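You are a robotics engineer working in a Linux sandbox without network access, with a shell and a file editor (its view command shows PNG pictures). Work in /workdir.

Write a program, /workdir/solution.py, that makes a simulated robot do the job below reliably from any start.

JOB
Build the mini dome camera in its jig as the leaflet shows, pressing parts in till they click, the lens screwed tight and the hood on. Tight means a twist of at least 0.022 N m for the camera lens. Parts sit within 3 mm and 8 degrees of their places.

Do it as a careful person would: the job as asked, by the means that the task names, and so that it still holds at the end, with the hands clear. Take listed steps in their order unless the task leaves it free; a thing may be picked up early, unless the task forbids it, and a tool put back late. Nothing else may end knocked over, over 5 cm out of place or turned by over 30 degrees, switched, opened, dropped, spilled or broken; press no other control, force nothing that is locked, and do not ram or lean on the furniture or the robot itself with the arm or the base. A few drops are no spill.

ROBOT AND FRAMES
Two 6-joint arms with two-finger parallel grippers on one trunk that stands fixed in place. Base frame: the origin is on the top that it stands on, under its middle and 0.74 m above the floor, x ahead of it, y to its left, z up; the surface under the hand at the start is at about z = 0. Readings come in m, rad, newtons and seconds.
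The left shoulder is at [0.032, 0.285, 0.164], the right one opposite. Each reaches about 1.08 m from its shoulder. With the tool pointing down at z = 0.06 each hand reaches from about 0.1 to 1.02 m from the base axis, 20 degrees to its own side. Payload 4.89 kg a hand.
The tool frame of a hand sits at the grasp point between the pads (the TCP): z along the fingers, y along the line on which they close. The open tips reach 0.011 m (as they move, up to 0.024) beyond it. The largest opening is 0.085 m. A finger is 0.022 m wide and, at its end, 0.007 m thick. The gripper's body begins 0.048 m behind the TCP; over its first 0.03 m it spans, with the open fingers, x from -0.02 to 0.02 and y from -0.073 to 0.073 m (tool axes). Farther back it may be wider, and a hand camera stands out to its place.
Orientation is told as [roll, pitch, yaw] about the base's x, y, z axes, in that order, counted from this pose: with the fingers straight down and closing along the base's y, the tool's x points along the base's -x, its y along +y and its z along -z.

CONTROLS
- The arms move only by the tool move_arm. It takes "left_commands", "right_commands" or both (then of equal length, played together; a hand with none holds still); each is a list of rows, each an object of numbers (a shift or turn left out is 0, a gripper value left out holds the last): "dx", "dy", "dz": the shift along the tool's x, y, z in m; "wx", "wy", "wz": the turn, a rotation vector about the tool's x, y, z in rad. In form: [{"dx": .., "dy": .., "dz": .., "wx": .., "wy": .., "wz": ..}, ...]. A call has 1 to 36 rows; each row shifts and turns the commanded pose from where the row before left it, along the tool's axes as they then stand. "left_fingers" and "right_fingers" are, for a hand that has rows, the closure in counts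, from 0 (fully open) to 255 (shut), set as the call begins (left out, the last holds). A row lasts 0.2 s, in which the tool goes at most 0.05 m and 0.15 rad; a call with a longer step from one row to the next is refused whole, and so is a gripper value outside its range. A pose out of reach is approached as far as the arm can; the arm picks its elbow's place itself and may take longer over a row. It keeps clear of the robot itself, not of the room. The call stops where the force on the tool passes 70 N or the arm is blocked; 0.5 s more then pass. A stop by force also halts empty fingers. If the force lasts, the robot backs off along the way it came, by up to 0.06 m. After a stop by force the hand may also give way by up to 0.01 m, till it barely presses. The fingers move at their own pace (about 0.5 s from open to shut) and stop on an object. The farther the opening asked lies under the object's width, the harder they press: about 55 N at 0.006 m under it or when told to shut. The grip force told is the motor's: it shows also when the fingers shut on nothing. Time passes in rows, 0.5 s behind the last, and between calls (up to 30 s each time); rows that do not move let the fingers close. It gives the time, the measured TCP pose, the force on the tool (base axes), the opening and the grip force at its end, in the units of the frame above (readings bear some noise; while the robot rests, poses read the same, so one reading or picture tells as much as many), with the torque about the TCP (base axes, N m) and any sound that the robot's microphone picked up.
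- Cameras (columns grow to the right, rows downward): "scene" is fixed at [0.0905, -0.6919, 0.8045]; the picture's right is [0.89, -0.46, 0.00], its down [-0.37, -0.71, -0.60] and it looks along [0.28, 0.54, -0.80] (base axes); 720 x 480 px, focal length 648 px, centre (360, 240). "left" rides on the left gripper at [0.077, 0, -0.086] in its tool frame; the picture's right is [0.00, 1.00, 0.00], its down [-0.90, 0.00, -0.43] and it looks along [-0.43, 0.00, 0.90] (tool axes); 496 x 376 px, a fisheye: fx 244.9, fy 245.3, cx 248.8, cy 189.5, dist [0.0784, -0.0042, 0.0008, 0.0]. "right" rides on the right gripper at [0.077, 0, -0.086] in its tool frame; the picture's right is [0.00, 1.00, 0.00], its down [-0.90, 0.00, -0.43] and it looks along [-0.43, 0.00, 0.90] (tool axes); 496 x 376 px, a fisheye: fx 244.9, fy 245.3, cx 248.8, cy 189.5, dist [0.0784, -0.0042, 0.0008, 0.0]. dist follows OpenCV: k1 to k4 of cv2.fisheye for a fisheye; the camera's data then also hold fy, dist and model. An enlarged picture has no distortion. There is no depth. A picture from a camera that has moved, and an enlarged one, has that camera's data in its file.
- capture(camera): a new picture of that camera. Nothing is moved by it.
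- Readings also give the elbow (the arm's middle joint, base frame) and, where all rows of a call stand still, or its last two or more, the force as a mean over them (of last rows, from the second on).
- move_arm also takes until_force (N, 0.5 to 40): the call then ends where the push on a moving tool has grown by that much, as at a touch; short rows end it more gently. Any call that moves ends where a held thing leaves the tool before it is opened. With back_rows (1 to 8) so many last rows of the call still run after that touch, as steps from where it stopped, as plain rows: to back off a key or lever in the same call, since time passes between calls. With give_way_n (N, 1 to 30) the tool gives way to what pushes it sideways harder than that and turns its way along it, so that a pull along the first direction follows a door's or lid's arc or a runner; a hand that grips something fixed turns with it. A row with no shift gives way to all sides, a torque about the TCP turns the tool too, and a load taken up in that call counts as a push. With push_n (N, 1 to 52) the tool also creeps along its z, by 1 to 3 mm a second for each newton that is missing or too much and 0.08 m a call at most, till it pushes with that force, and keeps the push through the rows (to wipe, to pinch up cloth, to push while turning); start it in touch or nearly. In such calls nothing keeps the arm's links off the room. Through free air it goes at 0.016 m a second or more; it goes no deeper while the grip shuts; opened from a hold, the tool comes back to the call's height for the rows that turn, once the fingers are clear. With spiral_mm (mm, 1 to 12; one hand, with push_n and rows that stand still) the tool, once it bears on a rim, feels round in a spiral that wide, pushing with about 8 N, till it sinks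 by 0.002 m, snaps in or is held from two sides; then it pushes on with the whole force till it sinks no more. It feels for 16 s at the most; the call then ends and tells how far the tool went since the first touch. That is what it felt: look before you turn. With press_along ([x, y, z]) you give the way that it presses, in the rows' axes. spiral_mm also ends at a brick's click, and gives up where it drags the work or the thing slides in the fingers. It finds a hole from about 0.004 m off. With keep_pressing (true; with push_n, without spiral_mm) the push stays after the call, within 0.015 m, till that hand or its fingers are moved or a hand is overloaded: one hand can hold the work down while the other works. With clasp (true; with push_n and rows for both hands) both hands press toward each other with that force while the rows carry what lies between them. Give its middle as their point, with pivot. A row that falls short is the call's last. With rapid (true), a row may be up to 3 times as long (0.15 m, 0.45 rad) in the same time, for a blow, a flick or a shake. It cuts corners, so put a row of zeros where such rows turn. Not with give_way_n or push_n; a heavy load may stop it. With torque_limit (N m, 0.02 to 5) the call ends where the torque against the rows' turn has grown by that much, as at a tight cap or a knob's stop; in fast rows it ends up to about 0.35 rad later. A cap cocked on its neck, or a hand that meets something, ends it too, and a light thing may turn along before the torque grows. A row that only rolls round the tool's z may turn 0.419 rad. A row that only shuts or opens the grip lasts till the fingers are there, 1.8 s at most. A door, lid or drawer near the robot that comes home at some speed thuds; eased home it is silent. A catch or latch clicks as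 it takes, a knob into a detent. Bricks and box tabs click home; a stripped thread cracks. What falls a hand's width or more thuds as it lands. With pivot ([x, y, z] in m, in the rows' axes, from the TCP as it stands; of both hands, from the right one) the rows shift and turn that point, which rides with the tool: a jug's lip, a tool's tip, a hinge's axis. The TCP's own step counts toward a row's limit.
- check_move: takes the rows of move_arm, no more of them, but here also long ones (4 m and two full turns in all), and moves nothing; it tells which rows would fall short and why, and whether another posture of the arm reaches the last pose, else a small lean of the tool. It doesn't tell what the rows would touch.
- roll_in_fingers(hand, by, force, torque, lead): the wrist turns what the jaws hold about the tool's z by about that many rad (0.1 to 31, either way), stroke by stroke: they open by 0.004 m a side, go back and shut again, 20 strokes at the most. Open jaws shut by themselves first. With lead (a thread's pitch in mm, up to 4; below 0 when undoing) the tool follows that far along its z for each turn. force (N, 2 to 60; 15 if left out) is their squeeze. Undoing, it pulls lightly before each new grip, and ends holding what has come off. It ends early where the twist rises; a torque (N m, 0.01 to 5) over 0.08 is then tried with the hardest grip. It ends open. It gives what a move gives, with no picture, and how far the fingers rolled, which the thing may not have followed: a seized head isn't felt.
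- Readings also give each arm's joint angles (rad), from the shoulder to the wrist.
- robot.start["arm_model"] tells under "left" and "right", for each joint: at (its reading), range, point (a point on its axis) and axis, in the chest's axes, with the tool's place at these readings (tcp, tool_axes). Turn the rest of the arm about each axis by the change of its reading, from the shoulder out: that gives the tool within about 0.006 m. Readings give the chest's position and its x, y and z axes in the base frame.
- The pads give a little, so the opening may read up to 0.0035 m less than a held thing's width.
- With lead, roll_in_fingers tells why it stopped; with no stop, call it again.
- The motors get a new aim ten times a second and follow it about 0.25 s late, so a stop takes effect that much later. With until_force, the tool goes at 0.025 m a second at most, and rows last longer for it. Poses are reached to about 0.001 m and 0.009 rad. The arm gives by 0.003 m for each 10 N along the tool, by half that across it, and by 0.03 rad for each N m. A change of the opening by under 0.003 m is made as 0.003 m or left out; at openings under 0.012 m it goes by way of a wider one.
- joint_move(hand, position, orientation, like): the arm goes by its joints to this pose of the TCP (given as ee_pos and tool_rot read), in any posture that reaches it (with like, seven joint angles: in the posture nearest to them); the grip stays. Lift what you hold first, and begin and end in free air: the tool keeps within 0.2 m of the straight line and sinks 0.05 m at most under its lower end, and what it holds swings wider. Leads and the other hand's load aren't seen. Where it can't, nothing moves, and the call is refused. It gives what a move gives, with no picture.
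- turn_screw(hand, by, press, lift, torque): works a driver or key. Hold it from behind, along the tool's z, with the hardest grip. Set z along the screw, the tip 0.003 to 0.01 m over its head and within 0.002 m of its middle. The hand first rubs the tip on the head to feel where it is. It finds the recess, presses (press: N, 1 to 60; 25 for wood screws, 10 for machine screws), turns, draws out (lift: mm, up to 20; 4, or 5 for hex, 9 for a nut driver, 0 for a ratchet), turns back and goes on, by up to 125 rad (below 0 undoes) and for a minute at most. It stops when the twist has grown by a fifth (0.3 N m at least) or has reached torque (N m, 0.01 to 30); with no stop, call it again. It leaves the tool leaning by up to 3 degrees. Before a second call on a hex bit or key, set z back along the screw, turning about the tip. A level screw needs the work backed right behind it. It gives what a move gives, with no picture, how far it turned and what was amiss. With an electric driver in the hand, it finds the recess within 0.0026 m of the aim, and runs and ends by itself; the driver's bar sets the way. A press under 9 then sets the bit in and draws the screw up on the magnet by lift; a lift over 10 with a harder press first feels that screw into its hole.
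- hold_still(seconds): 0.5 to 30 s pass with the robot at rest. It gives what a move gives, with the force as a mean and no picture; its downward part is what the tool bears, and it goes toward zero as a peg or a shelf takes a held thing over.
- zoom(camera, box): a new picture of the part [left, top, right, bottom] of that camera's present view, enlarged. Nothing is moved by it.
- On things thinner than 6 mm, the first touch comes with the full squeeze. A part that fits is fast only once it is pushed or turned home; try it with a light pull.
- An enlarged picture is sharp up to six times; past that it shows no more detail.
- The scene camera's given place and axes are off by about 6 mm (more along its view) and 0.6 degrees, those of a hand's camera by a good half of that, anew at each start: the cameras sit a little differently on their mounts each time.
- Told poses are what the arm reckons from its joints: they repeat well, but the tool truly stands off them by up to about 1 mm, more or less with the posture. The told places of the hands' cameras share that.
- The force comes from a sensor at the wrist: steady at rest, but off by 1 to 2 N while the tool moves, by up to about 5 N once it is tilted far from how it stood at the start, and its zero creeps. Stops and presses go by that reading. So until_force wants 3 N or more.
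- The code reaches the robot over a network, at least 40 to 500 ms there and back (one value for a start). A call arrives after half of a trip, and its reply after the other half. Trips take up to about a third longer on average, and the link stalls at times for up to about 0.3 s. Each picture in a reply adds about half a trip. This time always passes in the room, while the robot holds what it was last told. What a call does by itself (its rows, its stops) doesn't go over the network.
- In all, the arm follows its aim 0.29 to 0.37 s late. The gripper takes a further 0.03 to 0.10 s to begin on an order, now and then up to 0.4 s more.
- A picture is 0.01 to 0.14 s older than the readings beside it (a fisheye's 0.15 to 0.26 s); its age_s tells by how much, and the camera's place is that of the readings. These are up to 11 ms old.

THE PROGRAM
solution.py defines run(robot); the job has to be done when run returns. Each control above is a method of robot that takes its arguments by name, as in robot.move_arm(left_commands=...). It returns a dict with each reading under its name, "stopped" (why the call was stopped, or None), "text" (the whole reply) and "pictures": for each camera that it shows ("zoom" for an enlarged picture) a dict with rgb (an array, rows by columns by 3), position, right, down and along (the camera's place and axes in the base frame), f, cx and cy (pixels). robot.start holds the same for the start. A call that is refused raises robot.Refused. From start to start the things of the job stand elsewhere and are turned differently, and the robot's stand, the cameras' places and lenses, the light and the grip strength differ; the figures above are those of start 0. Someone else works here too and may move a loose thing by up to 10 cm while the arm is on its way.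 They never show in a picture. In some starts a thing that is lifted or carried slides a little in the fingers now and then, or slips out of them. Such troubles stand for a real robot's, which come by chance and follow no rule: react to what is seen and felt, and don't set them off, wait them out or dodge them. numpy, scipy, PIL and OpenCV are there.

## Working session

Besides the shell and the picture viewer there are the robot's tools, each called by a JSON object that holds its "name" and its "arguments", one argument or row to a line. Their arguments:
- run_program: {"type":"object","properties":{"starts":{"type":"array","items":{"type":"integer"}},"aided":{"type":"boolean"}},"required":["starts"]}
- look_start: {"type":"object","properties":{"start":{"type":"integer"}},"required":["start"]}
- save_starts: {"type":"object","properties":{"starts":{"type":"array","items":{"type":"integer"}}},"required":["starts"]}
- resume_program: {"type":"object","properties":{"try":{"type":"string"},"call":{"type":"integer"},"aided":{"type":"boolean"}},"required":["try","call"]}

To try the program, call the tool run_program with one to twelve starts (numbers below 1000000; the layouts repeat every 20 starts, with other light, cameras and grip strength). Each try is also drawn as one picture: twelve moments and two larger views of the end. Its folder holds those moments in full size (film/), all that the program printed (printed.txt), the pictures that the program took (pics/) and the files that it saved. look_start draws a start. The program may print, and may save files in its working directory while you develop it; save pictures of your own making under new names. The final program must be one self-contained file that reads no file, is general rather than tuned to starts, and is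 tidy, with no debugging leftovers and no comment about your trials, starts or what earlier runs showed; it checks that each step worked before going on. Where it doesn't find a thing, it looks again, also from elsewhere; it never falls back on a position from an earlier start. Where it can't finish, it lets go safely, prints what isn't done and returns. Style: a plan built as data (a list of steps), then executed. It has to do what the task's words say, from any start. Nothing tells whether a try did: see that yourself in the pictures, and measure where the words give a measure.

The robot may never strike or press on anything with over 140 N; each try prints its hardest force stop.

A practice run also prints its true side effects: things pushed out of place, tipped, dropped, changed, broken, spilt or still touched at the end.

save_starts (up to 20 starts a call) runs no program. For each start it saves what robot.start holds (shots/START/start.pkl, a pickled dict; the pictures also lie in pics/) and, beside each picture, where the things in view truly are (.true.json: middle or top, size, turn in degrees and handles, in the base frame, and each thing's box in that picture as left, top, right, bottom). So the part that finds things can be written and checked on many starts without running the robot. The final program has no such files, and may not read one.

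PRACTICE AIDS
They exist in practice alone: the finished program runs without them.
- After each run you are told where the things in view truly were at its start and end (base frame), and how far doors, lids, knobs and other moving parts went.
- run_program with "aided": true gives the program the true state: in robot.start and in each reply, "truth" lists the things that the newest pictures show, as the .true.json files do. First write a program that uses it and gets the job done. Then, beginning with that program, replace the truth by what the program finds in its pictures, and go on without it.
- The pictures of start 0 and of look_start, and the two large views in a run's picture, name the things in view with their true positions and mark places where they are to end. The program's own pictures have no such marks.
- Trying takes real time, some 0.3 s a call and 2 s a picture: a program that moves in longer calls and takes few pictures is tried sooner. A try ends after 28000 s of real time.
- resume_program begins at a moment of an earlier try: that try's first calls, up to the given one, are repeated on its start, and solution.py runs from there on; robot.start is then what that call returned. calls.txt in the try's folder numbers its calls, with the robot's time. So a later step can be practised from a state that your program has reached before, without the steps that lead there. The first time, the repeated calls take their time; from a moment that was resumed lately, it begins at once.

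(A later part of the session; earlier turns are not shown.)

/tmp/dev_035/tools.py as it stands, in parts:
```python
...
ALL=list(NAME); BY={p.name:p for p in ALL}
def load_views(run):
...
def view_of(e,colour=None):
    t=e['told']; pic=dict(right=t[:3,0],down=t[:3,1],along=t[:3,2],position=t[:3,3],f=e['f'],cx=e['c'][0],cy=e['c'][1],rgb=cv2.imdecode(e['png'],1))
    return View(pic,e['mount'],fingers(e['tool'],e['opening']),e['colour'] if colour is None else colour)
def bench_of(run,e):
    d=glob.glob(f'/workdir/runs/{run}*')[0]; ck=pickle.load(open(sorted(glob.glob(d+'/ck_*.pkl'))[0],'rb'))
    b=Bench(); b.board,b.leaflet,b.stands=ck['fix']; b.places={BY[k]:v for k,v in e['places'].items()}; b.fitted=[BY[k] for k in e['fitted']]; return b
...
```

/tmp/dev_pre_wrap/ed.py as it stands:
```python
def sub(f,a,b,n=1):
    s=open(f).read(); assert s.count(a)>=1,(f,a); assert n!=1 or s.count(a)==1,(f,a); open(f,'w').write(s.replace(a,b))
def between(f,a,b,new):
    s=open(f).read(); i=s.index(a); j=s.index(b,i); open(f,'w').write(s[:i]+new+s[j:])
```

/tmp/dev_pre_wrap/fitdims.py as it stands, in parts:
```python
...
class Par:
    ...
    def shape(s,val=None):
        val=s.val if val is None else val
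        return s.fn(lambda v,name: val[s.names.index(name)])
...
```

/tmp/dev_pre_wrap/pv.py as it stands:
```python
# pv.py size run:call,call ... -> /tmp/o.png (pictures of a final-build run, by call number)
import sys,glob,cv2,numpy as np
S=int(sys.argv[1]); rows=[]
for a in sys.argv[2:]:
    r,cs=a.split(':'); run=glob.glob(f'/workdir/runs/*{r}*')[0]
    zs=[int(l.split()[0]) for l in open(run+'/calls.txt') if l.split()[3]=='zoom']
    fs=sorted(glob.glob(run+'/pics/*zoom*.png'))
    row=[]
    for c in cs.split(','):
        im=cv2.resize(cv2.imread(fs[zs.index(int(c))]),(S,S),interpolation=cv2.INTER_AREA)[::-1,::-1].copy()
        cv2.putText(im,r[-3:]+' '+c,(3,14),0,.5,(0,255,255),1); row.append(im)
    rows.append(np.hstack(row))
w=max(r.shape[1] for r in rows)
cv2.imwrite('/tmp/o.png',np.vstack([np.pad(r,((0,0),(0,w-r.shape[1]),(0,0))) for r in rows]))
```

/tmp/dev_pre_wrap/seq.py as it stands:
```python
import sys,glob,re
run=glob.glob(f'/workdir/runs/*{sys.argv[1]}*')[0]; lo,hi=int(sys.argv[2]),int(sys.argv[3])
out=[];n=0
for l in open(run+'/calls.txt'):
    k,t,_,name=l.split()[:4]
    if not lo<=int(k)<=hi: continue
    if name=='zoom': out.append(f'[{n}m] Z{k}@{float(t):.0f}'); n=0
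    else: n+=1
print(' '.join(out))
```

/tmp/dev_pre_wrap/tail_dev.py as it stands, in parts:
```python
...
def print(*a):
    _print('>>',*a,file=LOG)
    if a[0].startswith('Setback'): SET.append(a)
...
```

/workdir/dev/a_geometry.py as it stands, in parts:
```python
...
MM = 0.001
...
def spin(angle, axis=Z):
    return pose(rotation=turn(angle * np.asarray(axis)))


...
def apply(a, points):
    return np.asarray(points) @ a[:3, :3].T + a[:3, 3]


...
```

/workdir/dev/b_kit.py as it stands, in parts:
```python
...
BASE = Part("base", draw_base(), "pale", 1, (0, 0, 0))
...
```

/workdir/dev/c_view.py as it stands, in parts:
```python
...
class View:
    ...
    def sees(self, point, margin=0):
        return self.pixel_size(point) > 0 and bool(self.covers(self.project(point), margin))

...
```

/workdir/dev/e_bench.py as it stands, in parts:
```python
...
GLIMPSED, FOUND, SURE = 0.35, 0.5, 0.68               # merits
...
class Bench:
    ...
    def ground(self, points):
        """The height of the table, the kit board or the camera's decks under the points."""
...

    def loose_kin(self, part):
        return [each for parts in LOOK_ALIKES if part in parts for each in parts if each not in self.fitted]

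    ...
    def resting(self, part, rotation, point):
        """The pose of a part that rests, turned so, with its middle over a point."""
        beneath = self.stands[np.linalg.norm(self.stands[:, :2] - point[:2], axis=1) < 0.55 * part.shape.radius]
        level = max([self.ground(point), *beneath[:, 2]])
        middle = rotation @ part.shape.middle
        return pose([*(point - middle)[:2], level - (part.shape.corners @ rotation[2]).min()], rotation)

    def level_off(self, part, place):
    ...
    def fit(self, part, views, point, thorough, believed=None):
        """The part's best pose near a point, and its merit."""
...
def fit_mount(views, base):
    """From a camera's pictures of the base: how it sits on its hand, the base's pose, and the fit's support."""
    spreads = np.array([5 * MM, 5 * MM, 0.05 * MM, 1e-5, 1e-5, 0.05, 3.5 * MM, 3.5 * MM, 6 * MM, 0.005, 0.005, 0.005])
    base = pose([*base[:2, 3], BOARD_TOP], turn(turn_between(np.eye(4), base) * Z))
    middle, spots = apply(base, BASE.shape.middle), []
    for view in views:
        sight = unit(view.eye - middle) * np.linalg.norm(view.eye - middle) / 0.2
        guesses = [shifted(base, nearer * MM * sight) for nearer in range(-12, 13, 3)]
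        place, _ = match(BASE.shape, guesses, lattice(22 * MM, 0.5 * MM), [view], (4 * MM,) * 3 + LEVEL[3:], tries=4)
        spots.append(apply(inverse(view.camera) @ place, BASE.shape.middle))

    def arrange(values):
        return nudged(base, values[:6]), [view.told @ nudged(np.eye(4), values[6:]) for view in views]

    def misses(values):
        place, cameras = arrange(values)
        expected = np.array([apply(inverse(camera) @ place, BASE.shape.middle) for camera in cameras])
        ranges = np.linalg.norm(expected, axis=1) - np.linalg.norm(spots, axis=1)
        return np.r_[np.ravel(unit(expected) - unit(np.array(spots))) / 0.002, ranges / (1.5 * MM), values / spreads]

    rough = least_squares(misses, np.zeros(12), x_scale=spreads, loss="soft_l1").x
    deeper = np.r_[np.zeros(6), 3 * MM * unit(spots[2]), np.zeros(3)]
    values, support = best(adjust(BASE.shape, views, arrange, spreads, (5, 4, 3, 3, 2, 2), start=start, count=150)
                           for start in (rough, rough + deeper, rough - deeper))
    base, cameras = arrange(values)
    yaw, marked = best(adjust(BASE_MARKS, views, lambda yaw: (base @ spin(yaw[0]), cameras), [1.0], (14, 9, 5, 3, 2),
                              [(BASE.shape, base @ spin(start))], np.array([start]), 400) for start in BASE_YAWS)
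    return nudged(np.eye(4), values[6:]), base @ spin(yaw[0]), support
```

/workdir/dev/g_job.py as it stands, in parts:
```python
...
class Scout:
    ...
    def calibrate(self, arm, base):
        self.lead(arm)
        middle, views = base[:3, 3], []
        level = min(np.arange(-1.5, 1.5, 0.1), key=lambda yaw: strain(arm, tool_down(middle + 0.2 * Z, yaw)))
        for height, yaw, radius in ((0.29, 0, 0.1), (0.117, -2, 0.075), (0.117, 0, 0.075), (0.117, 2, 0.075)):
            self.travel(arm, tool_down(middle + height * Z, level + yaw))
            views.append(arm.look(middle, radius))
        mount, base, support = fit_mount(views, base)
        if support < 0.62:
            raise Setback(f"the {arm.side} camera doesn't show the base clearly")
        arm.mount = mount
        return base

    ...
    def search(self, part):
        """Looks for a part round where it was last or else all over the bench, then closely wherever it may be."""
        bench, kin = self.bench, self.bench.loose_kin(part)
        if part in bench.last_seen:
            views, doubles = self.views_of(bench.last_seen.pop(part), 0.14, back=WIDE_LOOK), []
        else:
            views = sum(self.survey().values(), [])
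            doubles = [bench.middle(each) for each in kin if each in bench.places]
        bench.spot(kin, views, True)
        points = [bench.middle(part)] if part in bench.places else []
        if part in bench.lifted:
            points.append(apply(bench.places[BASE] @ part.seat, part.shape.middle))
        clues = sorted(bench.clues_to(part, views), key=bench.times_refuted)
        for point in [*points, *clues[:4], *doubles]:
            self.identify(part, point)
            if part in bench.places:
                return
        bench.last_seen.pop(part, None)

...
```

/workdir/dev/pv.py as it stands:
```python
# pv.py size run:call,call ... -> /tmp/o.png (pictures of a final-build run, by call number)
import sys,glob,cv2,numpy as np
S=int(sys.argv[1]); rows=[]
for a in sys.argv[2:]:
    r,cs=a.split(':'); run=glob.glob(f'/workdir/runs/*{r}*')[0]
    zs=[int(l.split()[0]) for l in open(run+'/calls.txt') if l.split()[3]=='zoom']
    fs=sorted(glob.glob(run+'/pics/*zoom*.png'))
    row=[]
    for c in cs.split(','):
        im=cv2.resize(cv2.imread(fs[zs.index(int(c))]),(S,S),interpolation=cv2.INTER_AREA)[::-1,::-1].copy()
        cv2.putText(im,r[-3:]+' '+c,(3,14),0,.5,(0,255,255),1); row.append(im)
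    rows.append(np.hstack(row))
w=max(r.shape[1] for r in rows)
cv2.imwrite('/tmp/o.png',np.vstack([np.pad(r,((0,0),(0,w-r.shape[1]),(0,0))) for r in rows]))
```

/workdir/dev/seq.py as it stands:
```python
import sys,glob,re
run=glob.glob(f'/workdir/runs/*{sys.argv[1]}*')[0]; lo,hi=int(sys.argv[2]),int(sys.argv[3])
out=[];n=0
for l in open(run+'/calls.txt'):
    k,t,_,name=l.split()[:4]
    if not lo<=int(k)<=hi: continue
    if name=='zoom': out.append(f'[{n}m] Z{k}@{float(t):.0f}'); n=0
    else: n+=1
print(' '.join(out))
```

```bash
cd /workdir/dev; head -3 ../runs/032_start223/printed.txt; cat > e.py <<'EOF'
from ed import *
sub('e_bench.py','base @ spin(yaw[0]), support','base @ spin(yaw[0]), support > 0.62 and marked > FOUND')
sub('e_bench.py','''how it sits on its hand, the base's pose, and the fit's support."""''','''how it sits on its hand, the base's pose, and whether both are sure."""''')
sub('g_job.py','''        mount, base, support = fit_mount(views, base)
        if support < 0.62:''','''        mount, base, sure = fit_mount(views, base)
        if not sure:''')
EOF
python3 e.py; cd ..; cat runs/042_start508/printed.txt; python3 dev/seq.py 042_start508 290 400
```

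```text
Setback: the right camera doesn't show the base clearly. Setback: the circuit board slipped out of the fingers. fitted 12
The sealing ring is in.
The circuit board is in.
The microphone is in.
The speaker is in.
The power module is in.
The pan ring is in.
The eyeball is in.
The image sensor is in.
Setback: the lamp ring slipped out of the fingers.
Setback: the lamp ring is nowhere to be seen.
Setback: the lamp ring is nowhere to be seen.
Setback: the lamp ring is nowhere to be seen.
Setback: the lamp ring is nowhere to be seen.
Setback: the lamp ring is nowhere to be seen.
Setback: the lamp ring is nowhere to be seen.
Setback: the lamp ring is nowhere to be seen.
Not done: lamp ring, lens, liner, hood
[5m] Z295@745 [0m] Z296@746 [32m] Z329@812 [1m] Z331@816 [1m] Z333@822 [9m] Z343@848 [0m] Z344@849 [10m] Z355@874 [1m] Z357@878 [1m] Z359@883 [8m] Z368@908 [0m] Z369@908 [7m] Z377@926 [1m] Z379@930 [1m] Z381@935 [1m] Z383@939 [2m] Z386@949 [0m] Z387@950 [1m] Z389@953 [0m] Z390@954 [1m] Z392@957 [0m] Z393@958 [2m] Z396@966 [0m] Z397@967 [1m] Z399@971 [0m] Z400@971
```

```bash
cd /workdir; python3 dev/seq.py 042_start508 400 470; python3 dev/pv.py 400 042_start508:359,368,369 042_start508:377,381,383
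```

```text
[0m] Z400@971 [1m] Z402@975 [0m] Z403@976 [1m] Z405@983 [1m] Z407@987 [1m] Z409@992 [1m] Z411@996 [1m] Z413@1001 [1m] Z415@1005 [2m] Z418@1016 [0m] Z419@1016 [1m] Z421@1020 [0m] Z422@1020 [1m] Z424@1024 [0m] Z425@1025 [1m] Z427@1028 [0m] Z428@1029 [2m] Z431@1038 [0m] Z432@1039 [1m] Z434@1043 [0m] Z435@1044 [1m] Z437@1048 [0m] Z438@1048 [1m] Z440@1053 [1m] Z442@1057 [2m] Z445@1067 [0m] Z446@1068 [1m] Z448@1072 [0m] Z449@1072 [1m] Z451@1076 [0m] Z452@1077 [2m] Z455@1085 [0m] Z456@1086 [1m] Z458@1089 [0m] Z459@1090 [1m] Z461@1094 [0m] Z462@1094 [1m] Z464@1100 [1m] Z466@1104 [2m] Z469@1114 [0m] Z470@1114
```

View /tmp/o.png

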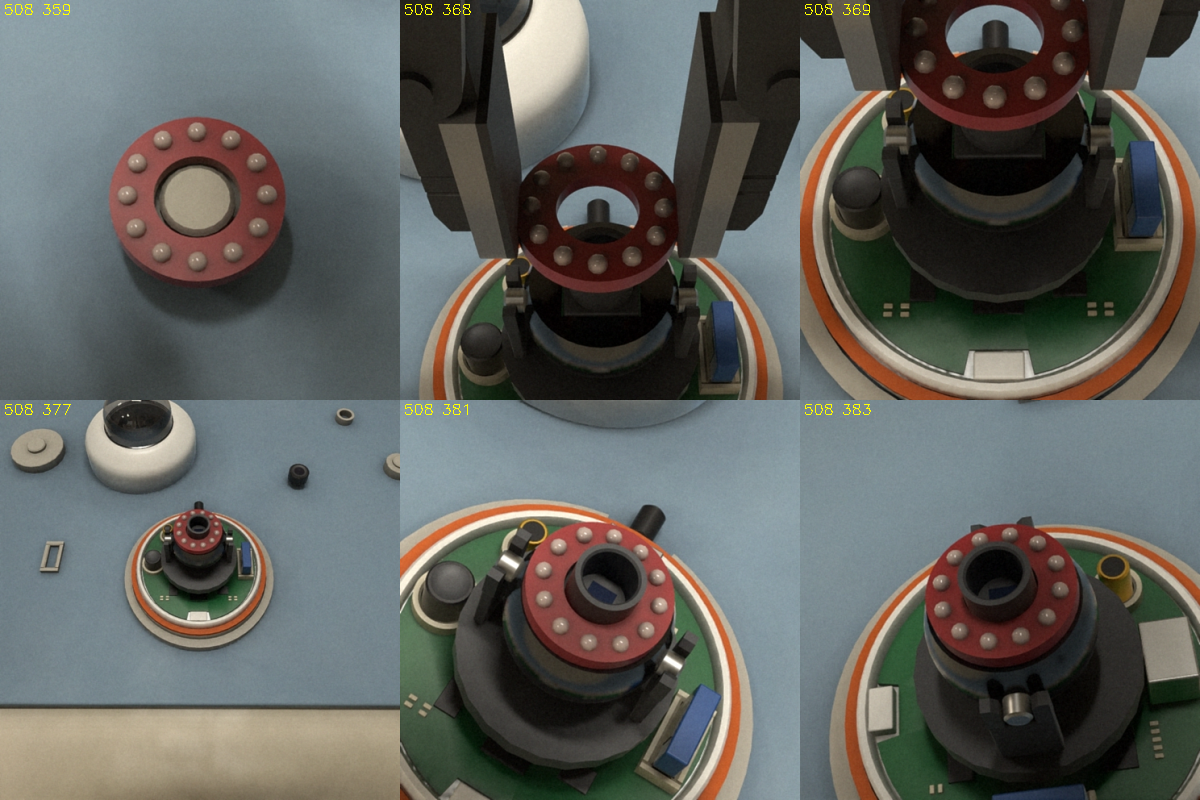

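```bash
cd /workdir; cat dev/tail_dev.py | head -70; grep -il "lamp" runs/033_start2*/log.txt | head -3; grep -i "lamp" runs/033_start245/log.txt | cut -c1-260 | tail -8
```

```text
import pickle,json,os,time
ALL=[BASE,RING,CIRCUIT_BOARD,MICROPHONE,SPEAKER,POWER_MODULE,PAN_RING,EYEBALL,SENSOR,LAMP,LENS,LINER,HOOD]
NAME={BASE:'mini dome base',RING:'sealing ring',CIRCUIT_BOARD:'round circuit board',MICROPHONE:'microphone',SPEAKER:'speaker',POWER_MODULE:'power module',PAN_RING:'pan ring',EYEBALL:'camera eyeball',SENSOR:'image sensor',LAMP:'infrared lamp ring',LENS:'camera lens',LINER:'dome liner',HOOD:'mini dome hood'}
BY={p.name:p for p in ALL}; SH={id(p.shape):p for p in ALL}
LOG=open('log.txt','w',buffering=1); _print=print
SET=[]; LIMIT=[3000,9]
def print(*a):
    _print('>>',*a,file=LOG)
    if a[0].startswith('Setback'): SET.append(a)
def log(*a): _print(*a,file=LOG)
class Spy:
    n=0; truth={}
    def __init__(s,robot): s.r=robot; s.start=robot.start; s.Refused=robot.Refused
    def __getattr__(s,name):
        def f(**k):
            Spy.n+=1; r=getattr(s.r,name)(**k)
            if r.get('clock',0)>s.start['clock']+LIMIT[0] or len(SET)>LIMIT[1]: raise KeyboardInterrupt
            for t in r.get('truth',[]): Spy.truth[t['name']]=t
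            if name=='zoom':
                if 'heard' in r['text']: log('  zoom heard',[l for l in r['text'].splitlines() if 'heard' in l])
            else:
                side='left' if 'left_commands' in k or k.get('hand')=='left' else 'right' if 'right_commands' in k else Spy.side
                Spy.side=side
                o={a:(np.round(b,3).tolist() if not isinstance(b,(str,bool)) else b) for a,b in k.items() if 'commands' not in a}
                extra=[l for l in r['text'].splitlines() if not l.startswith(('left','right','chest','clock','truth','head'))]
                extra=' | '.join(extra).replace('the force on the tool changed by as much as was asked; the commanded pose now lies on the row\'s line, as far along as the tool got','touch').replace('; the commanded pose is now the measured one','')
                o=' '.join(f"{a.replace(side+'_','')}={b}" for a,b in o.items() if a not in('press_along','hand'))
                log(f"  #{Spy.n} {r['clock']:.0f}s {name[:4]} {side[0]} {len(k.get(side+'_commands',[]))} {o} p{np.round(np.array(r[side+'_ee_pos'])*1000,1).tolist()} F{np.round(r[side+'_contact_force'],1).tolist()} Tz{r[side+'_ft_torque'][2]} w{r[side+'_grip_width']*1000:.1f} g{r[side+'_gripper_force']:.0f}",('|| '+extra) if extra else '')
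            return r
        return f
def overlay(view,bodies,gamma=0.7):
    im=(255*(view.rgb/255.)**gamma).astype(np.uint8)
    for k,(s,p) in enumerate(bodies):
        try: pts,pix,nr=view.edges_of(s,p,120,[b for j,b in enumerate(bodies) if j!=k])
        except Exception: continue
        for q in pix: cv2.circle(im,tuple(int(round((a-0.5)*16)) for a in q),12,[(0,255,0),(255,0,255),(255,255,0),(0,255,255)][k%4],-1,cv2.LINE_AA,4)
    return im[::-1,::-1]
PENDING=[]; _look=Arm.look; os.makedirs('ov',exist_ok=True); H=[]; VIEWS=open('views.pkl','wb')
def flush():
    h=H[0]
    while PENDING:
        n,v,tools=PENDING.pop(0)
        bodies=[(a.part.shape,t@a.hold) for a,t in zip(h.arms,tools) if a.part][:1]+[(p.shape,pl) for p,pl in h.bench.places.items() if v.sees(pl[:3,3],-100)]
        cv2.imwrite(f'ov/{n:04d}.jpg',overlay(v,bodies)[...,::-1],[1,90])
def look(self,*a):
    v=_look(self,*a); h=H[0]; PENDING.append((Spy.n,v,[x.tool for x in h.arms])); log(f'  #{Spy.n} look {self.side}')
    pickle.dump(dict(n=Spy.n,side=self.side,told=v.told,mount=self.mount,f=v.focal,c=v.centre,png=cv2.imencode('.jpg',v.rgb,[1,97,cv2.IMWRITE_JPEG_SAMPLING_FACTOR,cv2.IMWRITE_JPEG_SAMPLING_FACTOR_444])[1],colour=self.board_colour,tool=self.tool,opening=self.opening,point=a[0],
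        held=self.part and (self.part.name,self.hold),places={p.name:x for p,x in h.bench.places.items()},fitted=[p.name for p in h.bench.fitted],truth=dict(Spy.truth)),VIEWS); VIEWS.flush()
    return v
Arm.look=look
def off(a,b):
    return (np.round((b-a)[:3,3]*1000,1).tolist(),np.degrees(turn_between(a,b)).round(1).tolist())
def tr(p):
    t=Spy.truth.get(NAME[p]); return t and (np.round(np.array(t['centre'])*1000,1).tolist(),t.get('yaw'),t.get('tilt'))
STAGE=['']
def spy_on(name):
    f=globals()[name]
    def g(shape,first,*a,**k):
        STAGE.append(name)
        try: r=f(shape,first,*a,**k)
        finally: STAGE.pop()
        if STAGE[-1] in('take','check_hold','hand_over','inspect') and r[0] is not None:
            ref=first if name=='refine' else first[len(first)//2 if STAGE[-1]=='check_hold' else 0]; c=pose(shape.middle)
            log(f'   {STAGE[-1]} {name} {SH[id(shape)].name}',*off(ref@c,r[0]@c),round(r[1],2))
        return r
    globals()[name]=g
spy_on('refine'); spy_on('match')
_fm=fit_mount
def fit_mount(*a):
    r=_fm(*a); log('   mount',*off(np.eye(4),r[0]),'base',*off(np.eye(4),r[1]),round(r[2],2)); return r
runs/033_start245/log.txt
runs/033_start249/log.txt
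runs/033_start252/log.txt
   check_hold refine lamp ring [-0.3, 0.4, 0.1] [0.1, 0.1, -0.0] 0.72
   check_hold match lamp ring [-0.2, 0.4, 0.0] [0.1, 0.2, -0.0] 0.72
INSPECT lamp ring
   inspect refine lamp ring [-0.3, -0.1, 0.1] [-0.1, 0.0, -0.1] 0.81
   inspect match lamp ring [-0.3, -0.1, 0.1] [-0.2, 0.1, -0.1] 0.81
CLICK lamp ring
   TRUE lamp ring ([295.0, -70.0, 72.0], -120.0, 0) base ([302.0, -70.0, 24.0], -90.0, 0)
>> The lamp ring is in.
```

```bash
cd /workdir; cat dev/f_grips.py; cat dev/tail_drop.py
```

```text
# ---------------------------------------------------------------- choosing grips

ROOM = 5 * MM         # clearance beyond this brings nothing
MOST_TILT = 0.8       # of the tool, from straight down


@dataclass(frozen=True, eq=False)
class Grip:
    """A pinch with the tool's pose in the part's frame, and how second-rate the hold is."""
    pinch: Pinch
    tool: np.ndarray
    cost: float = 0.0

    @property
    def width(self):
        return self.pinch.width * MM

    @property
    def openings(self):
        """Holding, and let go."""
        return self.width, min(WIDE_OPEN, max(self.width + 8 * MM, 14 * MM))


@dataclass(frozen=True, eq=False)
class Stance:
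    """An arm with a grip on a part that has a pose."""
    arm: Arm
    grip: Grip
    place: np.ndarray

    @property
    def tool(self):
        return self.place @ self.grip.tool


def hand_gap(tool, opening, points):
    """The least distance between a gripper and some points, as far as it matters; below zero inside."""
    local, least = apply(inverse(tool), points), ROOM
    for boxes in np.split(hand_boxes(opening), [6]):
        near = local
        for axis, low, high in zip(range(3), boxes.min((0, 1)) - ROOM, boxes.max((0, 1)) + ROOM):
            near = near[(near[:, axis] > low) & (near[:, axis] < high)]
        beyond = np.abs(near[:, None] - boxes.mean(1)) - np.ptp(boxes, axis=1) / 2
        beyond = beyond[beyond.max(2) < ROOM]
        least = (np.linalg.norm(np.maximum(beyond, 0), axis=1) + np.minimum(beyond.max(1), 0)).min(initial=least)
    return least


def squeeze_cost(gap):
    return np.inf if gap < 0.7 * MM else 1.5 * (1 - min(gap, ROOM) / ROOM) ** 2


def strain(arm, tool):
    """The cost of a pose for an arm; infinite out of its reach."""
    cramped = arm.outward(tool).any() or np.linalg.norm((tool[:3, 3] - arm.shoulders[1])[:2]) < ELBOW_ROOM + 0.03
    joints = None if cramped else arm.solve(tool)
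    if joints is None:
        return np.inf
    across = max(0.0, -arm.sign * tool[1, 3])
    doubt = sum(max(0.0, 1 - np.linalg.norm(apply(tool, WRIST) - apply(before, WRIST)) / 0.2) for before in arm.blocked)
    return 0.03 * joints[5] ** 2 + 6 * across ** 2 + 4 * doubt


def cheapest(options, finish, patience=np.inf):
    """Of (cost, option) pairs, the one that costs least with what finish(option) -> (cost, result) adds.

    patience limits how many more options are tried once one works fairly well.
    """
    winner = np.inf, None
    for cost, option in sorted(options, key=lambda entry: entry[0]):
        if cost + 0.05 >= winner[0] or patience < 0:
            break
        extra, result = finish(option)
        if cost + extra < winner[0]:
            winner = cost + extra, result
        patience -= winner[0] < cost + 4
    return winner


@cache
def grips_on(part):
    """Every grip that touches the part with the pads alone."""
    grips = []
    for pinch in part.pinches:
        width = pinch.width * MM
        cloud = part.cloud[::1 + len(part.cloud) // 3000]
        first = -Z if abs(pinch.closing[2]) < 0.5 else unit(np.cross(pinch.closing, Y))
        for degrees in (*range(0, 360, 15), 7, -7, 83, -83, 97, -97):
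            along = turn(np.radians(degrees) * pinch.closing) @ first
            for closing, aside, shallow in product((pinch.closing, -pinch.closing), (0, -8, 8), (0, 1.2)):
                axes = np.transpose([np.cross(closing, along), closing, along])
                offset = [aside * MM, 0, (pinch.depth - shallow) * MM - tip_length(width)]
                tool = pose(np.array(pinch.middle) * MM + axes @ offset, axes)
                if pinch.depth - shallow >= 0.9 and hand_gap(tool, width + 1.5 * MM, cloud) > 0:
                    release = squeeze_cost(hand_gap(tool, Grip(pinch, tool).openings[1], cloud))
                    grips.append(Grip(pinch, tool, pinch.cost + 0.05 * abs(aside) + 0.7 * shallow + release))
    return [grip for grip in grips if grip.cost < np.inf]


class Site:
    """A place for a part and what stands round it: tells what each grip costs there."""

    def __init__(self, bench, part, place, any_yaw=False):
        self.bench, self.part, self.known = bench, part, {}
        self.places = place @ np.array(part.spins(16 if abs(place[2, 2]) > 0.99 else 48))
        if any_yaw:
            middle = apply(place, part.shape.middle)
            self.places = np.array([pose(middle) @ spin(yaw) @ pose(-middle) @ place
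                                    for yaw in np.arange(12) * np.pi / 6])
        points = bench.points(without=[part])
        aside = np.linalg.norm(points[:, :2] - place[:2, 3], axis=1) - part.shape.radius
        sparse = (aside < 25 * MM) | (np.arange(len(points)) % 4 == 0)
        self.obstacles = points[sparse & (aside < 0.07 + 1.5 * np.maximum(0, points[:, 2] - place[2, 3]))]

    def crowding(self, tool, openings):
        """The cost of how near the hand comes to things; infinite where it would touch one."""
        gap = ROOM
        for opening in openings:
            points = apply(tool, hand_points(opening))
            if (points[:, 2] - self.bench.ground(points)).min() < 0.5 * MM:
                return np.inf
            obstacles = self.obstacles[self.obstacles[:, 2] > points[:, 2].min() - ROOM]
            gap = min(gap, -self.bench.behind_leaflet(points).max() - 4 * MM, hand_gap(tool, opening, obstacles))
        return squeeze_cost(gap)

    def tilt_costs(self, grip):
        """For each of the part's like poses, the cost of the tool's tilt."""
        tilts = np.arccos(np.clip(-(self.places @ grip.tool)[:, 2, 2], -1, 1))
        return np.where(tilts > MOST_TILT, np.inf, 4 * tilts ** 2)

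    def stance(self, arm, grip):
        """The cost and the best of the stances that the part's symmetry allows with a grip."""
        if grip not in self.known:
            self.known[grip] = [(cost + self.crowding(place @ grip.tool, grip.openings), place)
                                for cost, place in zip(self.tilt_costs(grip), self.places) if cost < np.inf]
        doubt = 0.5 * max(0, self.bench.fumbles[grip.pinch] - 1)
        options = [(cost + doubt + 0.03 * (1 + (place @ grip.tool)[0, 0]), place) for cost, place in self.known[grip]]
        return cheapest(options, lambda place: (strain(arm, place @ grip.tool), Stance(arm, grip, place)), patience=3)

    def stances(self, arm, count):
        """So many of the best (cost, stance) pairs for an arm with each pinch."""
        found = {pinch: [] for pinch in self.part.pinches}
        for grip in sorted(grips_on(self.part), key=lambda grip: grip.cost + self.tilt_costs(grip).min()):
            if len(found[grip.pinch]) < count:
                cost, stance = self.stance(arm, grip)
                found[grip.pinch] += [(grip.cost + cost, stance)] if stance else []
        return sum(found.values(), [])


def direct(start, end, arms):
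    """The stances in which one arm takes a part at one site and sets it at another, or None."""
    def finish(option):
        arm, grip, tilts = option
        cost, take = start.stance(arm, grip)
        more, put = end.stance(arm, grip) if take else (np.inf, None)
        return cost + more - tilts, [take, put]

    tilts = [(grip, start.tilt_costs(grip).min() + end.tilt_costs(grip).min()) for grip in grips_on(start.part)]
    options = [(grip.cost + tilt, (arm, grip, tilt)) for grip, tilt in tilts for arm in arms]
    return cheapest(options, finish, patience=60)[1]


def meeting(site, giver, taker):
    """The cost, and the stances in which a part goes from the grip of one stance to that of another, above a site."""
    give, take = giver.grip, taker.grip

    def finish(turned):
        other = turned @ take.tool
        gap = min(min(hand_gap(give.tool, mine, apply(other, hand_points(theirs))),
                      hand_gap(other, theirs, apply(give.tool, hand_points(mine))))
                  for mine, theirs in zip(give.openings, take.openings[::-1]))
        if squeeze_cost(gap) == np.inf:
            return np.inf, None
        down = unit(give.tool[:3, 2] + other[:3, 2])
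        across = giver.arm.sign * unit(other[:3, 2] - give.tool[:3, 2])
        upright = np.array([np.cross(across, -down), across, -down])

        def locate(place):
            pair = [Stance(giver.arm, give, place), Stance(taker.arm, take, place @ turned)]
            costs = [strain(each.arm, each.tool) + site.crowding(each.tool, each.grip.openings) for each in pair]
            return sum(costs), pair

        cost, pair = cheapest([(0.4 * abs(yaw) + 3 * z, pose(site.places[0][:3, 3] + z * Z, turn(yaw * Z) @ upright))
                               for yaw in (0, -0.5, 0.5) for z in (0.14, 0.22)], locate)
        return cost + squeeze_cost(gap), pair

    options = []
    for turned in site.part.spins(8):
        other = turned @ take.tool
        spread = angle_between(give.tool[:3, 2], other[:3, 2])
        if 1.2 < spread < 2.6:
            options.append((0.5 * abs(give.tool[:3, 1] @ other[:3, 1]) + (spread - np.pi / 2) ** 2, turned))
    return cheapest(options, finish)


def handed_over(start, end, arms):
    """The stances in which one arm takes a part and gives it, and the other receives it and sets it, or None."""
    between, options = Site(start.bench, start.part, pose(MIDWAY)), []

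    def finish(option):
        cost, pair = meeting(between, *option)
        return cost, pair and [option[0], *pair, option[1]]

    for giver, taker in (arms, arms[::-1]):
        options += [(cost + more, (take, put))
                    for (cost, take), (more, put) in product(start.stances(giver, 50), end.stances(taker, 16))]
    return cheapest(options, finish, patience=150)[1]


def route(bench, part, end, arms, any_yaw=False):
    sites = Site(bench, part, bench.places[part]), Site(bench, part, end, any_yaw)
    return direct(*sites, arms) or handed_over(*sites, arms)


def route_aside(bench, part, arms):
    """The stances in which a part gets to a free spot, as nearly upright as it can, or None."""
    spot = bench.free_spot(part)
    for down in sorted(part.attitudes[:4], key=lambda down: down[2]):
        stances = route(bench, part, bench.resting(part, shortest_turn(down, -Z), spot), arms, any_yaw=True)
        if stances:
            return stances
    return None
START=int(os.getcwd().split('start')[-1]); RNG=np.random.default_rng(START)
DROPS=[]
if 300<=START<400:
    DROPS=[p for k,p in enumerate(ALL[1:]) if k%3==START%3]; LIMIT[:]=3300,12
_hold=_B.check_hold
def check_hold(self,arm):
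    if STAGE[-1]=='insert' and arm.part in DROPS:
        DROPS.remove(arm.part); a=RNG.uniform(0,7); r=RNG.uniform(.012,.05)
        d=(self.bench.places[BASE][:3,3]+[r*np.cos(a),r*np.sin(a),0]-apply(arm.tool@arm.hold,arm.part.shape.middle))*[1,1,0]
        arm.move(shifted(arm.tool,.02*Z),shifted(arm.tool,d+.02*Z)); log('DROP',arm.part.name); arm.set_opening(arm.grip.openings[1]+.004)
    return _hold(self,arm)
_B.check_hold=check_hold
```

```bash
cd /workdir; grep -h "TRUE lamp" runs/0*/log.txt | sed 's/.*\], \(-\?[0-9.]*\), \([0-9.]*\)) base.*\], \(-\?[0-9.]*\),.*/\1(\3)/' | tr '\n' ' '; echo; python3 dev/pv.py 500 042_start508:355,357,359 042_start508:368,377,379; sed -n 70,140p dev/tail_dev.py
```

```text
-30.0(-91.0) 4.0(-86.0) -150.0(-90.0) -119.0(-89.0) -58.0(-91.0) -59.0(-91.0) -63.0(-92.0) 180.0(-89.0) -117.0(-89.0) -28.0(-91.0) -120.0(-90.0) -179.0(-90.0) -90.0(-90.0) -120.0(-90.0) -90.0(-90.0) -28.0(-89.0) -29.0(-88.0) -150.0(-91.0) -87.0(-88.0) -120.0(-90.0) -120.0(-90.0) -29.0(-90.0) -120.0(-90.0) 179.0(-90.0) -91.0(-91.0) -88.0(-87.0) -118.0(-90.0) 6.0(-89.0) -149.0(-89.0) -31.0(-90.0) -173.0(-90.0) -31.0(-90.0) -180.0(-89.0) 
    r=_fm(*a); log('   mount',*off(np.eye(4),r[0]),'base',*off(np.eye(4),r[1]),round(r[2],2)); return r
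_fit=Bench.fit
def fit(self,part,*a):
    STAGE.append('fit')
    try: r=_fit(self,part,*a)
    finally: STAGE.pop()
    if STAGE[-1]=='identify': log('   fit',part.name,r[0] is not None and (np.round(apply(r[0],part.shape.middle)*1000,1).tolist(),r[0][:3,2].round(2).tolist()),round(r[1],2),'truth',tr(part))
    return r
Bench.fit=fit
def wrap(cls,name):
    f=getattr(cls,name)
    def g(self,*a,**k):
        if name not in('check_hold','check_base'): log(name.upper(),*[getattr(x,'part',x).name for x in a if isinstance(x,(Part,Step))],*[f'{x.arm.side} w{x.grip.width*1000:.0f} c{x.grip.cost:.1f} tilt{np.degrees(angle_between(x.tool[:3,2],-Z)):.0f}' for x in a if isinstance(x,Stance)])
        STAGE.append(name); b0=self.bench.places.get(BASE)
        try: return f(self,*a,**k)
        finally:
            STAGE.pop(); flush()
            if name=='check_base': log('   check_base',*off(b0,self.bench.places[BASE]))
            if name=='set_up': log('   missing',[p.name for p in ALL if p not in self.bench.places])
    setattr(cls,name,g)
for n_ in('set_up','identify','search','take','check_hold','hand_over','set_down','check_base','insert','inspect','click','screw','square_up'): wrap(Builder,n_)
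def save(h,tag):
    b=h.bench
    pickle.dump(dict(n=Spy.n,places={p.name:v for p,v in b.places.items()},fitted=[p.name for p in b.fitted],fix=(b.board,b.leaflet,b.stands),start=h.start0,readings={k:v for k,v in h.readings.items() if k!='pictures'},
      last={p.name:v for p,v in b.last_seen.items()},due=h.clicks_due,fitter=h.fitter and h.fitter.side,step=tag,
      arms=[(a.mount,a.board_colour,a.part and a.part.name,a.hold,a.grip and (a.grip.pinch.width,a.grip.tool)) for a in h.arms]),open(f'ck_{Spy.n}.pkl','wb')); log('CHECKPOINT',tag,Spy.n)
_carry=Builder.carry_out
def carry_out(self,step):
    if BASE in self.bench.places: save(self,step.part.name)
    _carry(self,step)
    if Spy.truth: log('   TRUE',step.part.name,tr(step.part),'base',tr(BASE))
Builder.carry_out=carry_out
_B=Builder
def Builder(robot):
    global PLAN
    spy=robot
    if robot.start['clock']>0:
        ck=pickle.load(open(open('/workdir/dev/resume.txt').read().strip(),'rb')); now=robot.start; spy.start=ck['start']; h=_B(spy); b=h.bench; Spy.n=ck['n']
        h.readings.update(ck['readings']); h.readings.update({k:v for k,v in now.items() if k.startswith(('left_','right_'))})
        b.places={BY[k]:v for k,v in ck['places'].items()}; b.fitted=[BY[k] for k in ck['fitted']]; b.board,b.leaflet,b.stands=ck['fix']; b.last_seen={BY[k]:v for k,v in ck['last'].items()}
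        b.lifted={BY[ck['step']]}; h.clicks_due=ck['due']; h.fitter=ck['fitter'] and h.arms[ck['fitter']=='right']; next(h.surveys)
        for a,(m,c,p,ho,g) in zip(h.arms,ck['arms']): a.mount,a.board_colour,a.part,a.hold,a.grip=m,c,p and BY[p],ho,g and Grip(Pinch((0,0,0),Y,g[0],2),g[1])
        del PLAN[:[s.part.name for s in PLAN].index(ck['step'])]
    else: h=_B(spy)
    h.start0=dict(spy.start); H.append(h); return h
_run=run
def run(robot):
    import traceback
    try: _run(Spy(robot))
    except KeyboardInterrupt: _print('WATCHDOG')
    except Exception: log(traceback.format_exc()); _print('CRASH')
    _print(*[l[3:].strip() for l in open('log.txt') if l.startswith('>>') and not l.endswith('is in.\n')],'fitted',len(H[0].bench.fitted)-1)
```

View /tmp/o.png

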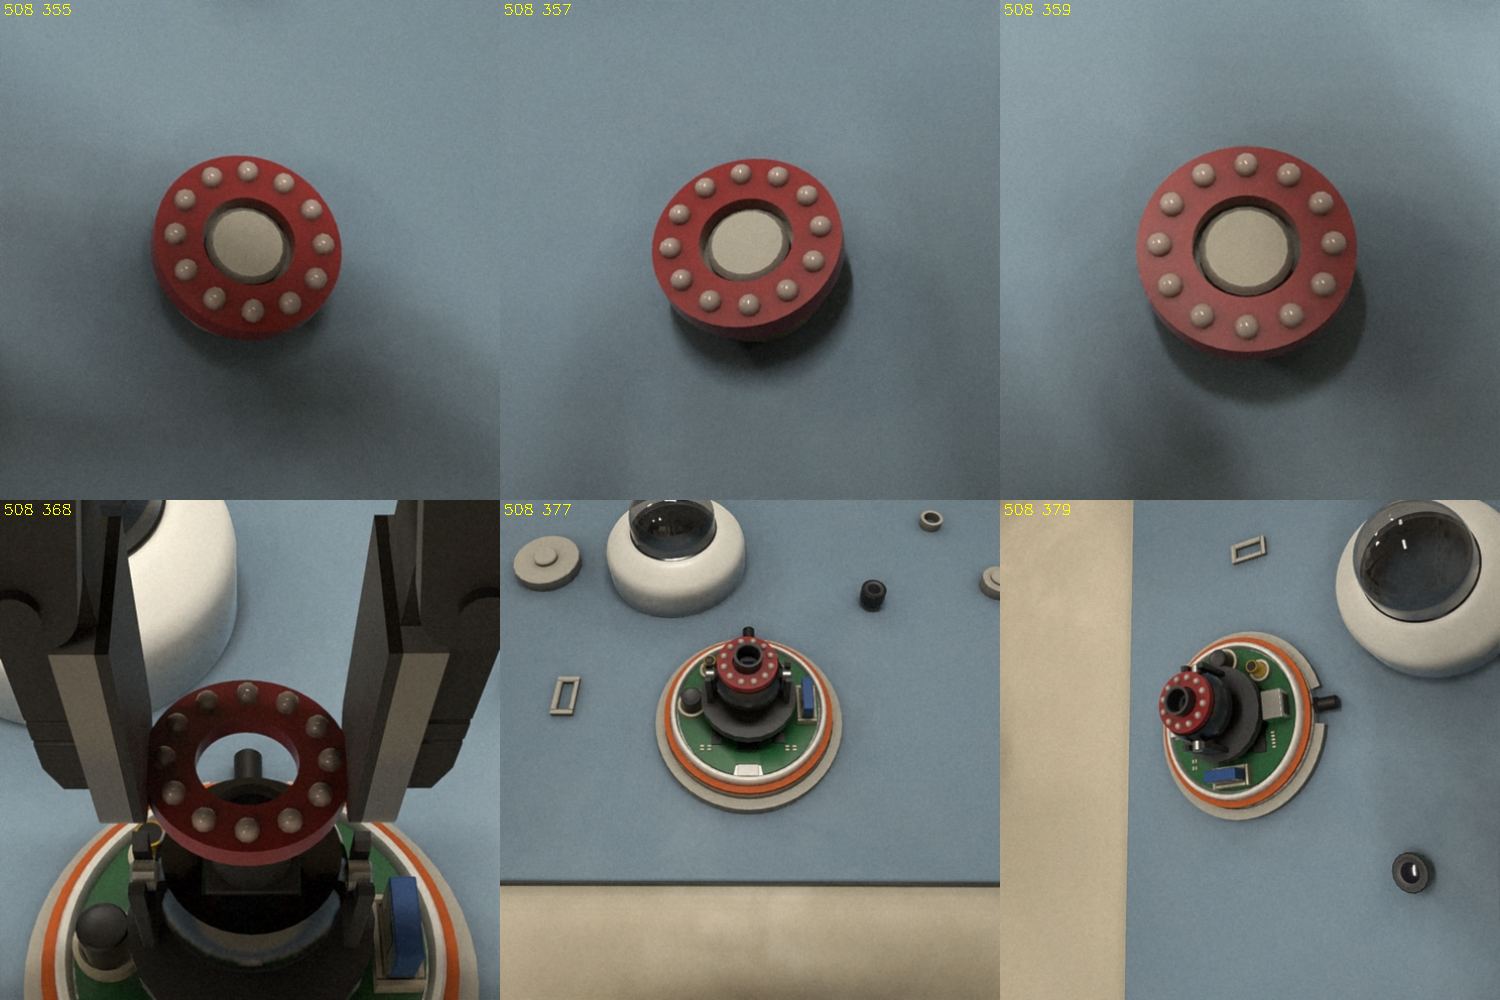

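```bash
cd /workdir/dev; export OMP_NUM_THREADS=1 OPENBLAS_NUM_THREADS=1
cat > e.py <<'EOF'
from ed import *
sub('e_bench.py','''        level = max([self.ground(point), *beneath[:, 2]])
''','''        level = max([self.ground(point), *beneath[:, 2]])
        if part in self.lifted and np.linalg.norm((self.seat(part)[:3, 3] - point)[:2]) < 4 * MM:
            level = self.seat(part)[2, 3]
''')
sub('e_bench.py','''    def loose_kin(self, part):''','''    def seat(self, part):
        return self.places[BASE] @ part.seat

    def loose_kin(self, part):''')
sub('g_job.py','apply(bench.places[BASE] @ part.seat, part.shape.middle)','apply(bench.seat(part), part.shape.middle)')
EOF
python3 e.py
grep -h "inspect refine" ../runs/0[23]*/log.txt | awk '{n=$3; print n, $NF}' | sort | awk '{a[$1]=a[$1]" "$2} END{for(k in a) print k, a[k]}' | cut -c1-260
cat > test_seat.py <<'EOF'
from tools import *
import collections
res=collections.defaultdict(list)
for run in sys.argv[1:]:
    V=load_views(run); ks=sorted(V)
    for a,b in zip(ks,ks[1:]):
        e,f=V[a],V[b]
        if e['held'] or f['held'] or 'base' not in e['places'] or not np.allclose(e['point'],f['point']): continue
        if np.linalg.norm(e['tool'][:3,3]-e['point'])>0.13 or np.linalg.norm((e['point']-e['places']['base'][:3,3])[:2])>0.036: continue
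        bench=bench_of(run,e); views=[view_of(e),view_of(f)]
        last=bench.fitted[-1]; k=ALL.index(last)
        for part,tag in ((last,'filled'),(ALL[min(12,k+1)],'empty')):
            if part is BASE or (tag=='empty' and k==12): continue
            bn=bench_of(run,e); bn.lifted={part}; bn.places.pop(part,None)
            if part in bn.fitted: bn.fitted.remove(part)
            pt=apply(bn.seat(part),part.shape.middle)
            if not all(v.sees(pt,20) for v in views): continue
            p,m=bn.fit(part,views,pt,True)
            if p is None: continue
            d=np.linalg.norm(apply(p,part.shape.middle)-pt)*1000
            res[part.name,tag].append(f'{m:.2f}/{d:.0f}'+(f'[{run[:3]}{run[-3:]}@{a}]' if (tag=='empty')==(m>.55) else ''))
for k in sorted(res): print(*k,' '.join(res[k]))
EOF
(python3 test_seat.py 037_start301 037_start303 037_start309 037_start313 037_start316 037_start317 033_start245 033_start249 > /tmp/s1.txt 2>&1 &); time python3 test_seat.py 040_start301 040_start306 040_start309 040_start311 040_start315 040_start320 033_start252 033_start253 033_start254 > /tmp/s2.txt 2>&1; sleep 20; cat /tmp/s1.txt /tmp/s2.txt | sort | cut -c1-420
```

```text
sealing  0.66 0.68 0.7 0.71 0.71 0.73 0.73 0.74 0.74 0.74 0.74 0.75 0.75 0.76 0.76 0.76 0.76 0.77 0.77 0.77 0.77 0.77 0.78 0.79 0.79 0.8 0.8 0.8 0.8 0.81 0.81 0.81 0.82 0.82 0.82 0.83 0.83 0.84 0.85 0.85
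liner  0.5 0.56 0.61 0.61 0.69 0.69 0.7 0.7 0.7 0.71 0.72 0.72 0.73 0.73 0.73 0.73 0.74 0.74 0.74 0.75 0.75 0.77 0.77 0.78 0.8
power  0.5
microphone  0.21 0.69 0.7 0.7 0.71 0.71 0.73 0.73
circuit  0.65 0.66 0.68 0.68 0.68 0.68 0.69 0.69 0.69 0.7 0.7 0.7 0.7 0.7 0.7 0.7 0.71 0.71 0.71 0.71 0.71 0.72 0.72 0.72 0.72 0.72 0.72 0.72 0.73 0.73 0.75
lens  0.55 0.57 0.58 0.59 0.6 0.61 0.64 0.64 0.65 0.65 0.66 0.66 0.67 0.67 0.68 0.68 0.68 0.69 0.69 0.69 0.7 0.7 0.7 0.7 0.71 0.71 0.71 0.72 0.72 0.72 0.73 0.73 0.74 0.75
lamp  0.65 0.68 0.69 0.71 0.72 0.74 0.74 0.75 0.75 0.76 0.76 0.77 0.77 0.78 0.78 0.78 0.78 0.78 0.78 0.78 0.78 0.78 0.79 0.79 0.79 0.81 0.81 0.81
circuit board empty 0.13/2 0.79/24[037301@84] 0.17/4 0.25/3 0.20/2 0.18/2 0.76/23[037316@106] 0.13/1 0.19/2 0.20/3
circuit board empty 0.18/6 0.68/24[040301@85] 0.27/4 0.18/4 0.19/4 0.22/3 0.26/3 0.15/3 0.17/2 0.21/3
circuit board filled 0.70/1 0.66/1 0.68/0 0.70/1 0.70/1 0.72/1 0.69/1 0.71/1 0.68/0
circuit board filled 0.71/1 0.70/1 0.69/0 0.71/1 0.71/1 0.68/1 0.68/1 0.68/1 0.75/1
hood empty 0.20/14 0.24/15 0.73/12[040311@863] 0.26/13 0.23/15 0.21/13 0.21/15
hood empty 0.26/14 0.23/15 0.27/13 0.21/19 0.34/14 0.21/7 0.23/13
lamp ring filled 0.77/0 0.75/0 0.79/0 0.78/0 0.78/0 0.71/1 0.74/1 0.75/0 0.78/0 0.79/1 0.78/0 0.73/1 0.69/1 0.75/1 0.78/1
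lamp ring filled 0.78/1 0.74/1 0.75/1 0.74/1 0.66/1 0.81/0 0.78/1
lens empty 0.32/8 0.31/9 0.28/5 0.30/9 0.31/8 0.34/5 0.36/5
lens empty 0.33/5 0.32/9 0.31/9 0.36/4 0.36/5 0.34/4 0.31/9 0.32/8 0.36/5 0.32/9 0.29/9 0.32/9 0.37/9 0.35/5 0.34/3
lens filled 0.65/1 0.68/1 0.73/1 0.59/1 0.59/1 0.71/1
lens filled 0.70/1 0.67/1 0.66/1 0.66/1 0.62/1 0.67/1 0.64/2
liner empty 0.28/6 0.24/6 0.28/5 0.23/5 0.26/7 0.28/5
liner empty 0.29/6 0.26/4 0.28/7 0.24/5 0.28/6 0.24/6 0.31/6
liner filled 0.71/1 0.67/1 0.59/2 0.71/0 0.34/2[037317@874] 0.71/0 0.76/1
liner filled 0.76/0 0.75/0 0.48/16[040311@863] 0.78/1 0.56/1 0.72/1 0.71/1
microphone empty 0.31/5 0.31/5 0.37/10 0.32/4 0.37/9 0.33/7 0.27/9 0.35/4 0.34/10
microphone empty 0.31/5 0.32/4 0.37/10 0.29/5 0.38/9 0.32/4 0.30/6 0.31/6 0.29/4
microphone filled 0.69/0 0.71/1
power module empty 0.29/8
sealing ring empty 0.57/24[040306@97] 0.42/10
sealing ring empty 0.64/29[037303@80] 0.39/10
sealing ring filled 0.69/1 0.29/3[040301@85] 0.74/1 0.72/0 0.73/0 0.68/1 0.70/1 0.73/1 0.79/0 0.78/0
sealing ring filled 0.73/0 0.32/3[037301@84] 0.74/0 0.79/0 0.78/0 0.75/0 0.52/1[037316@106] 0.56/2 0.61/2 0.78/0
speaker empty 0.23/9 0.44/9
speaker empty 0.30/9
real	1m29.158s
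user	1m28.343s
sys	0m0.260s
```

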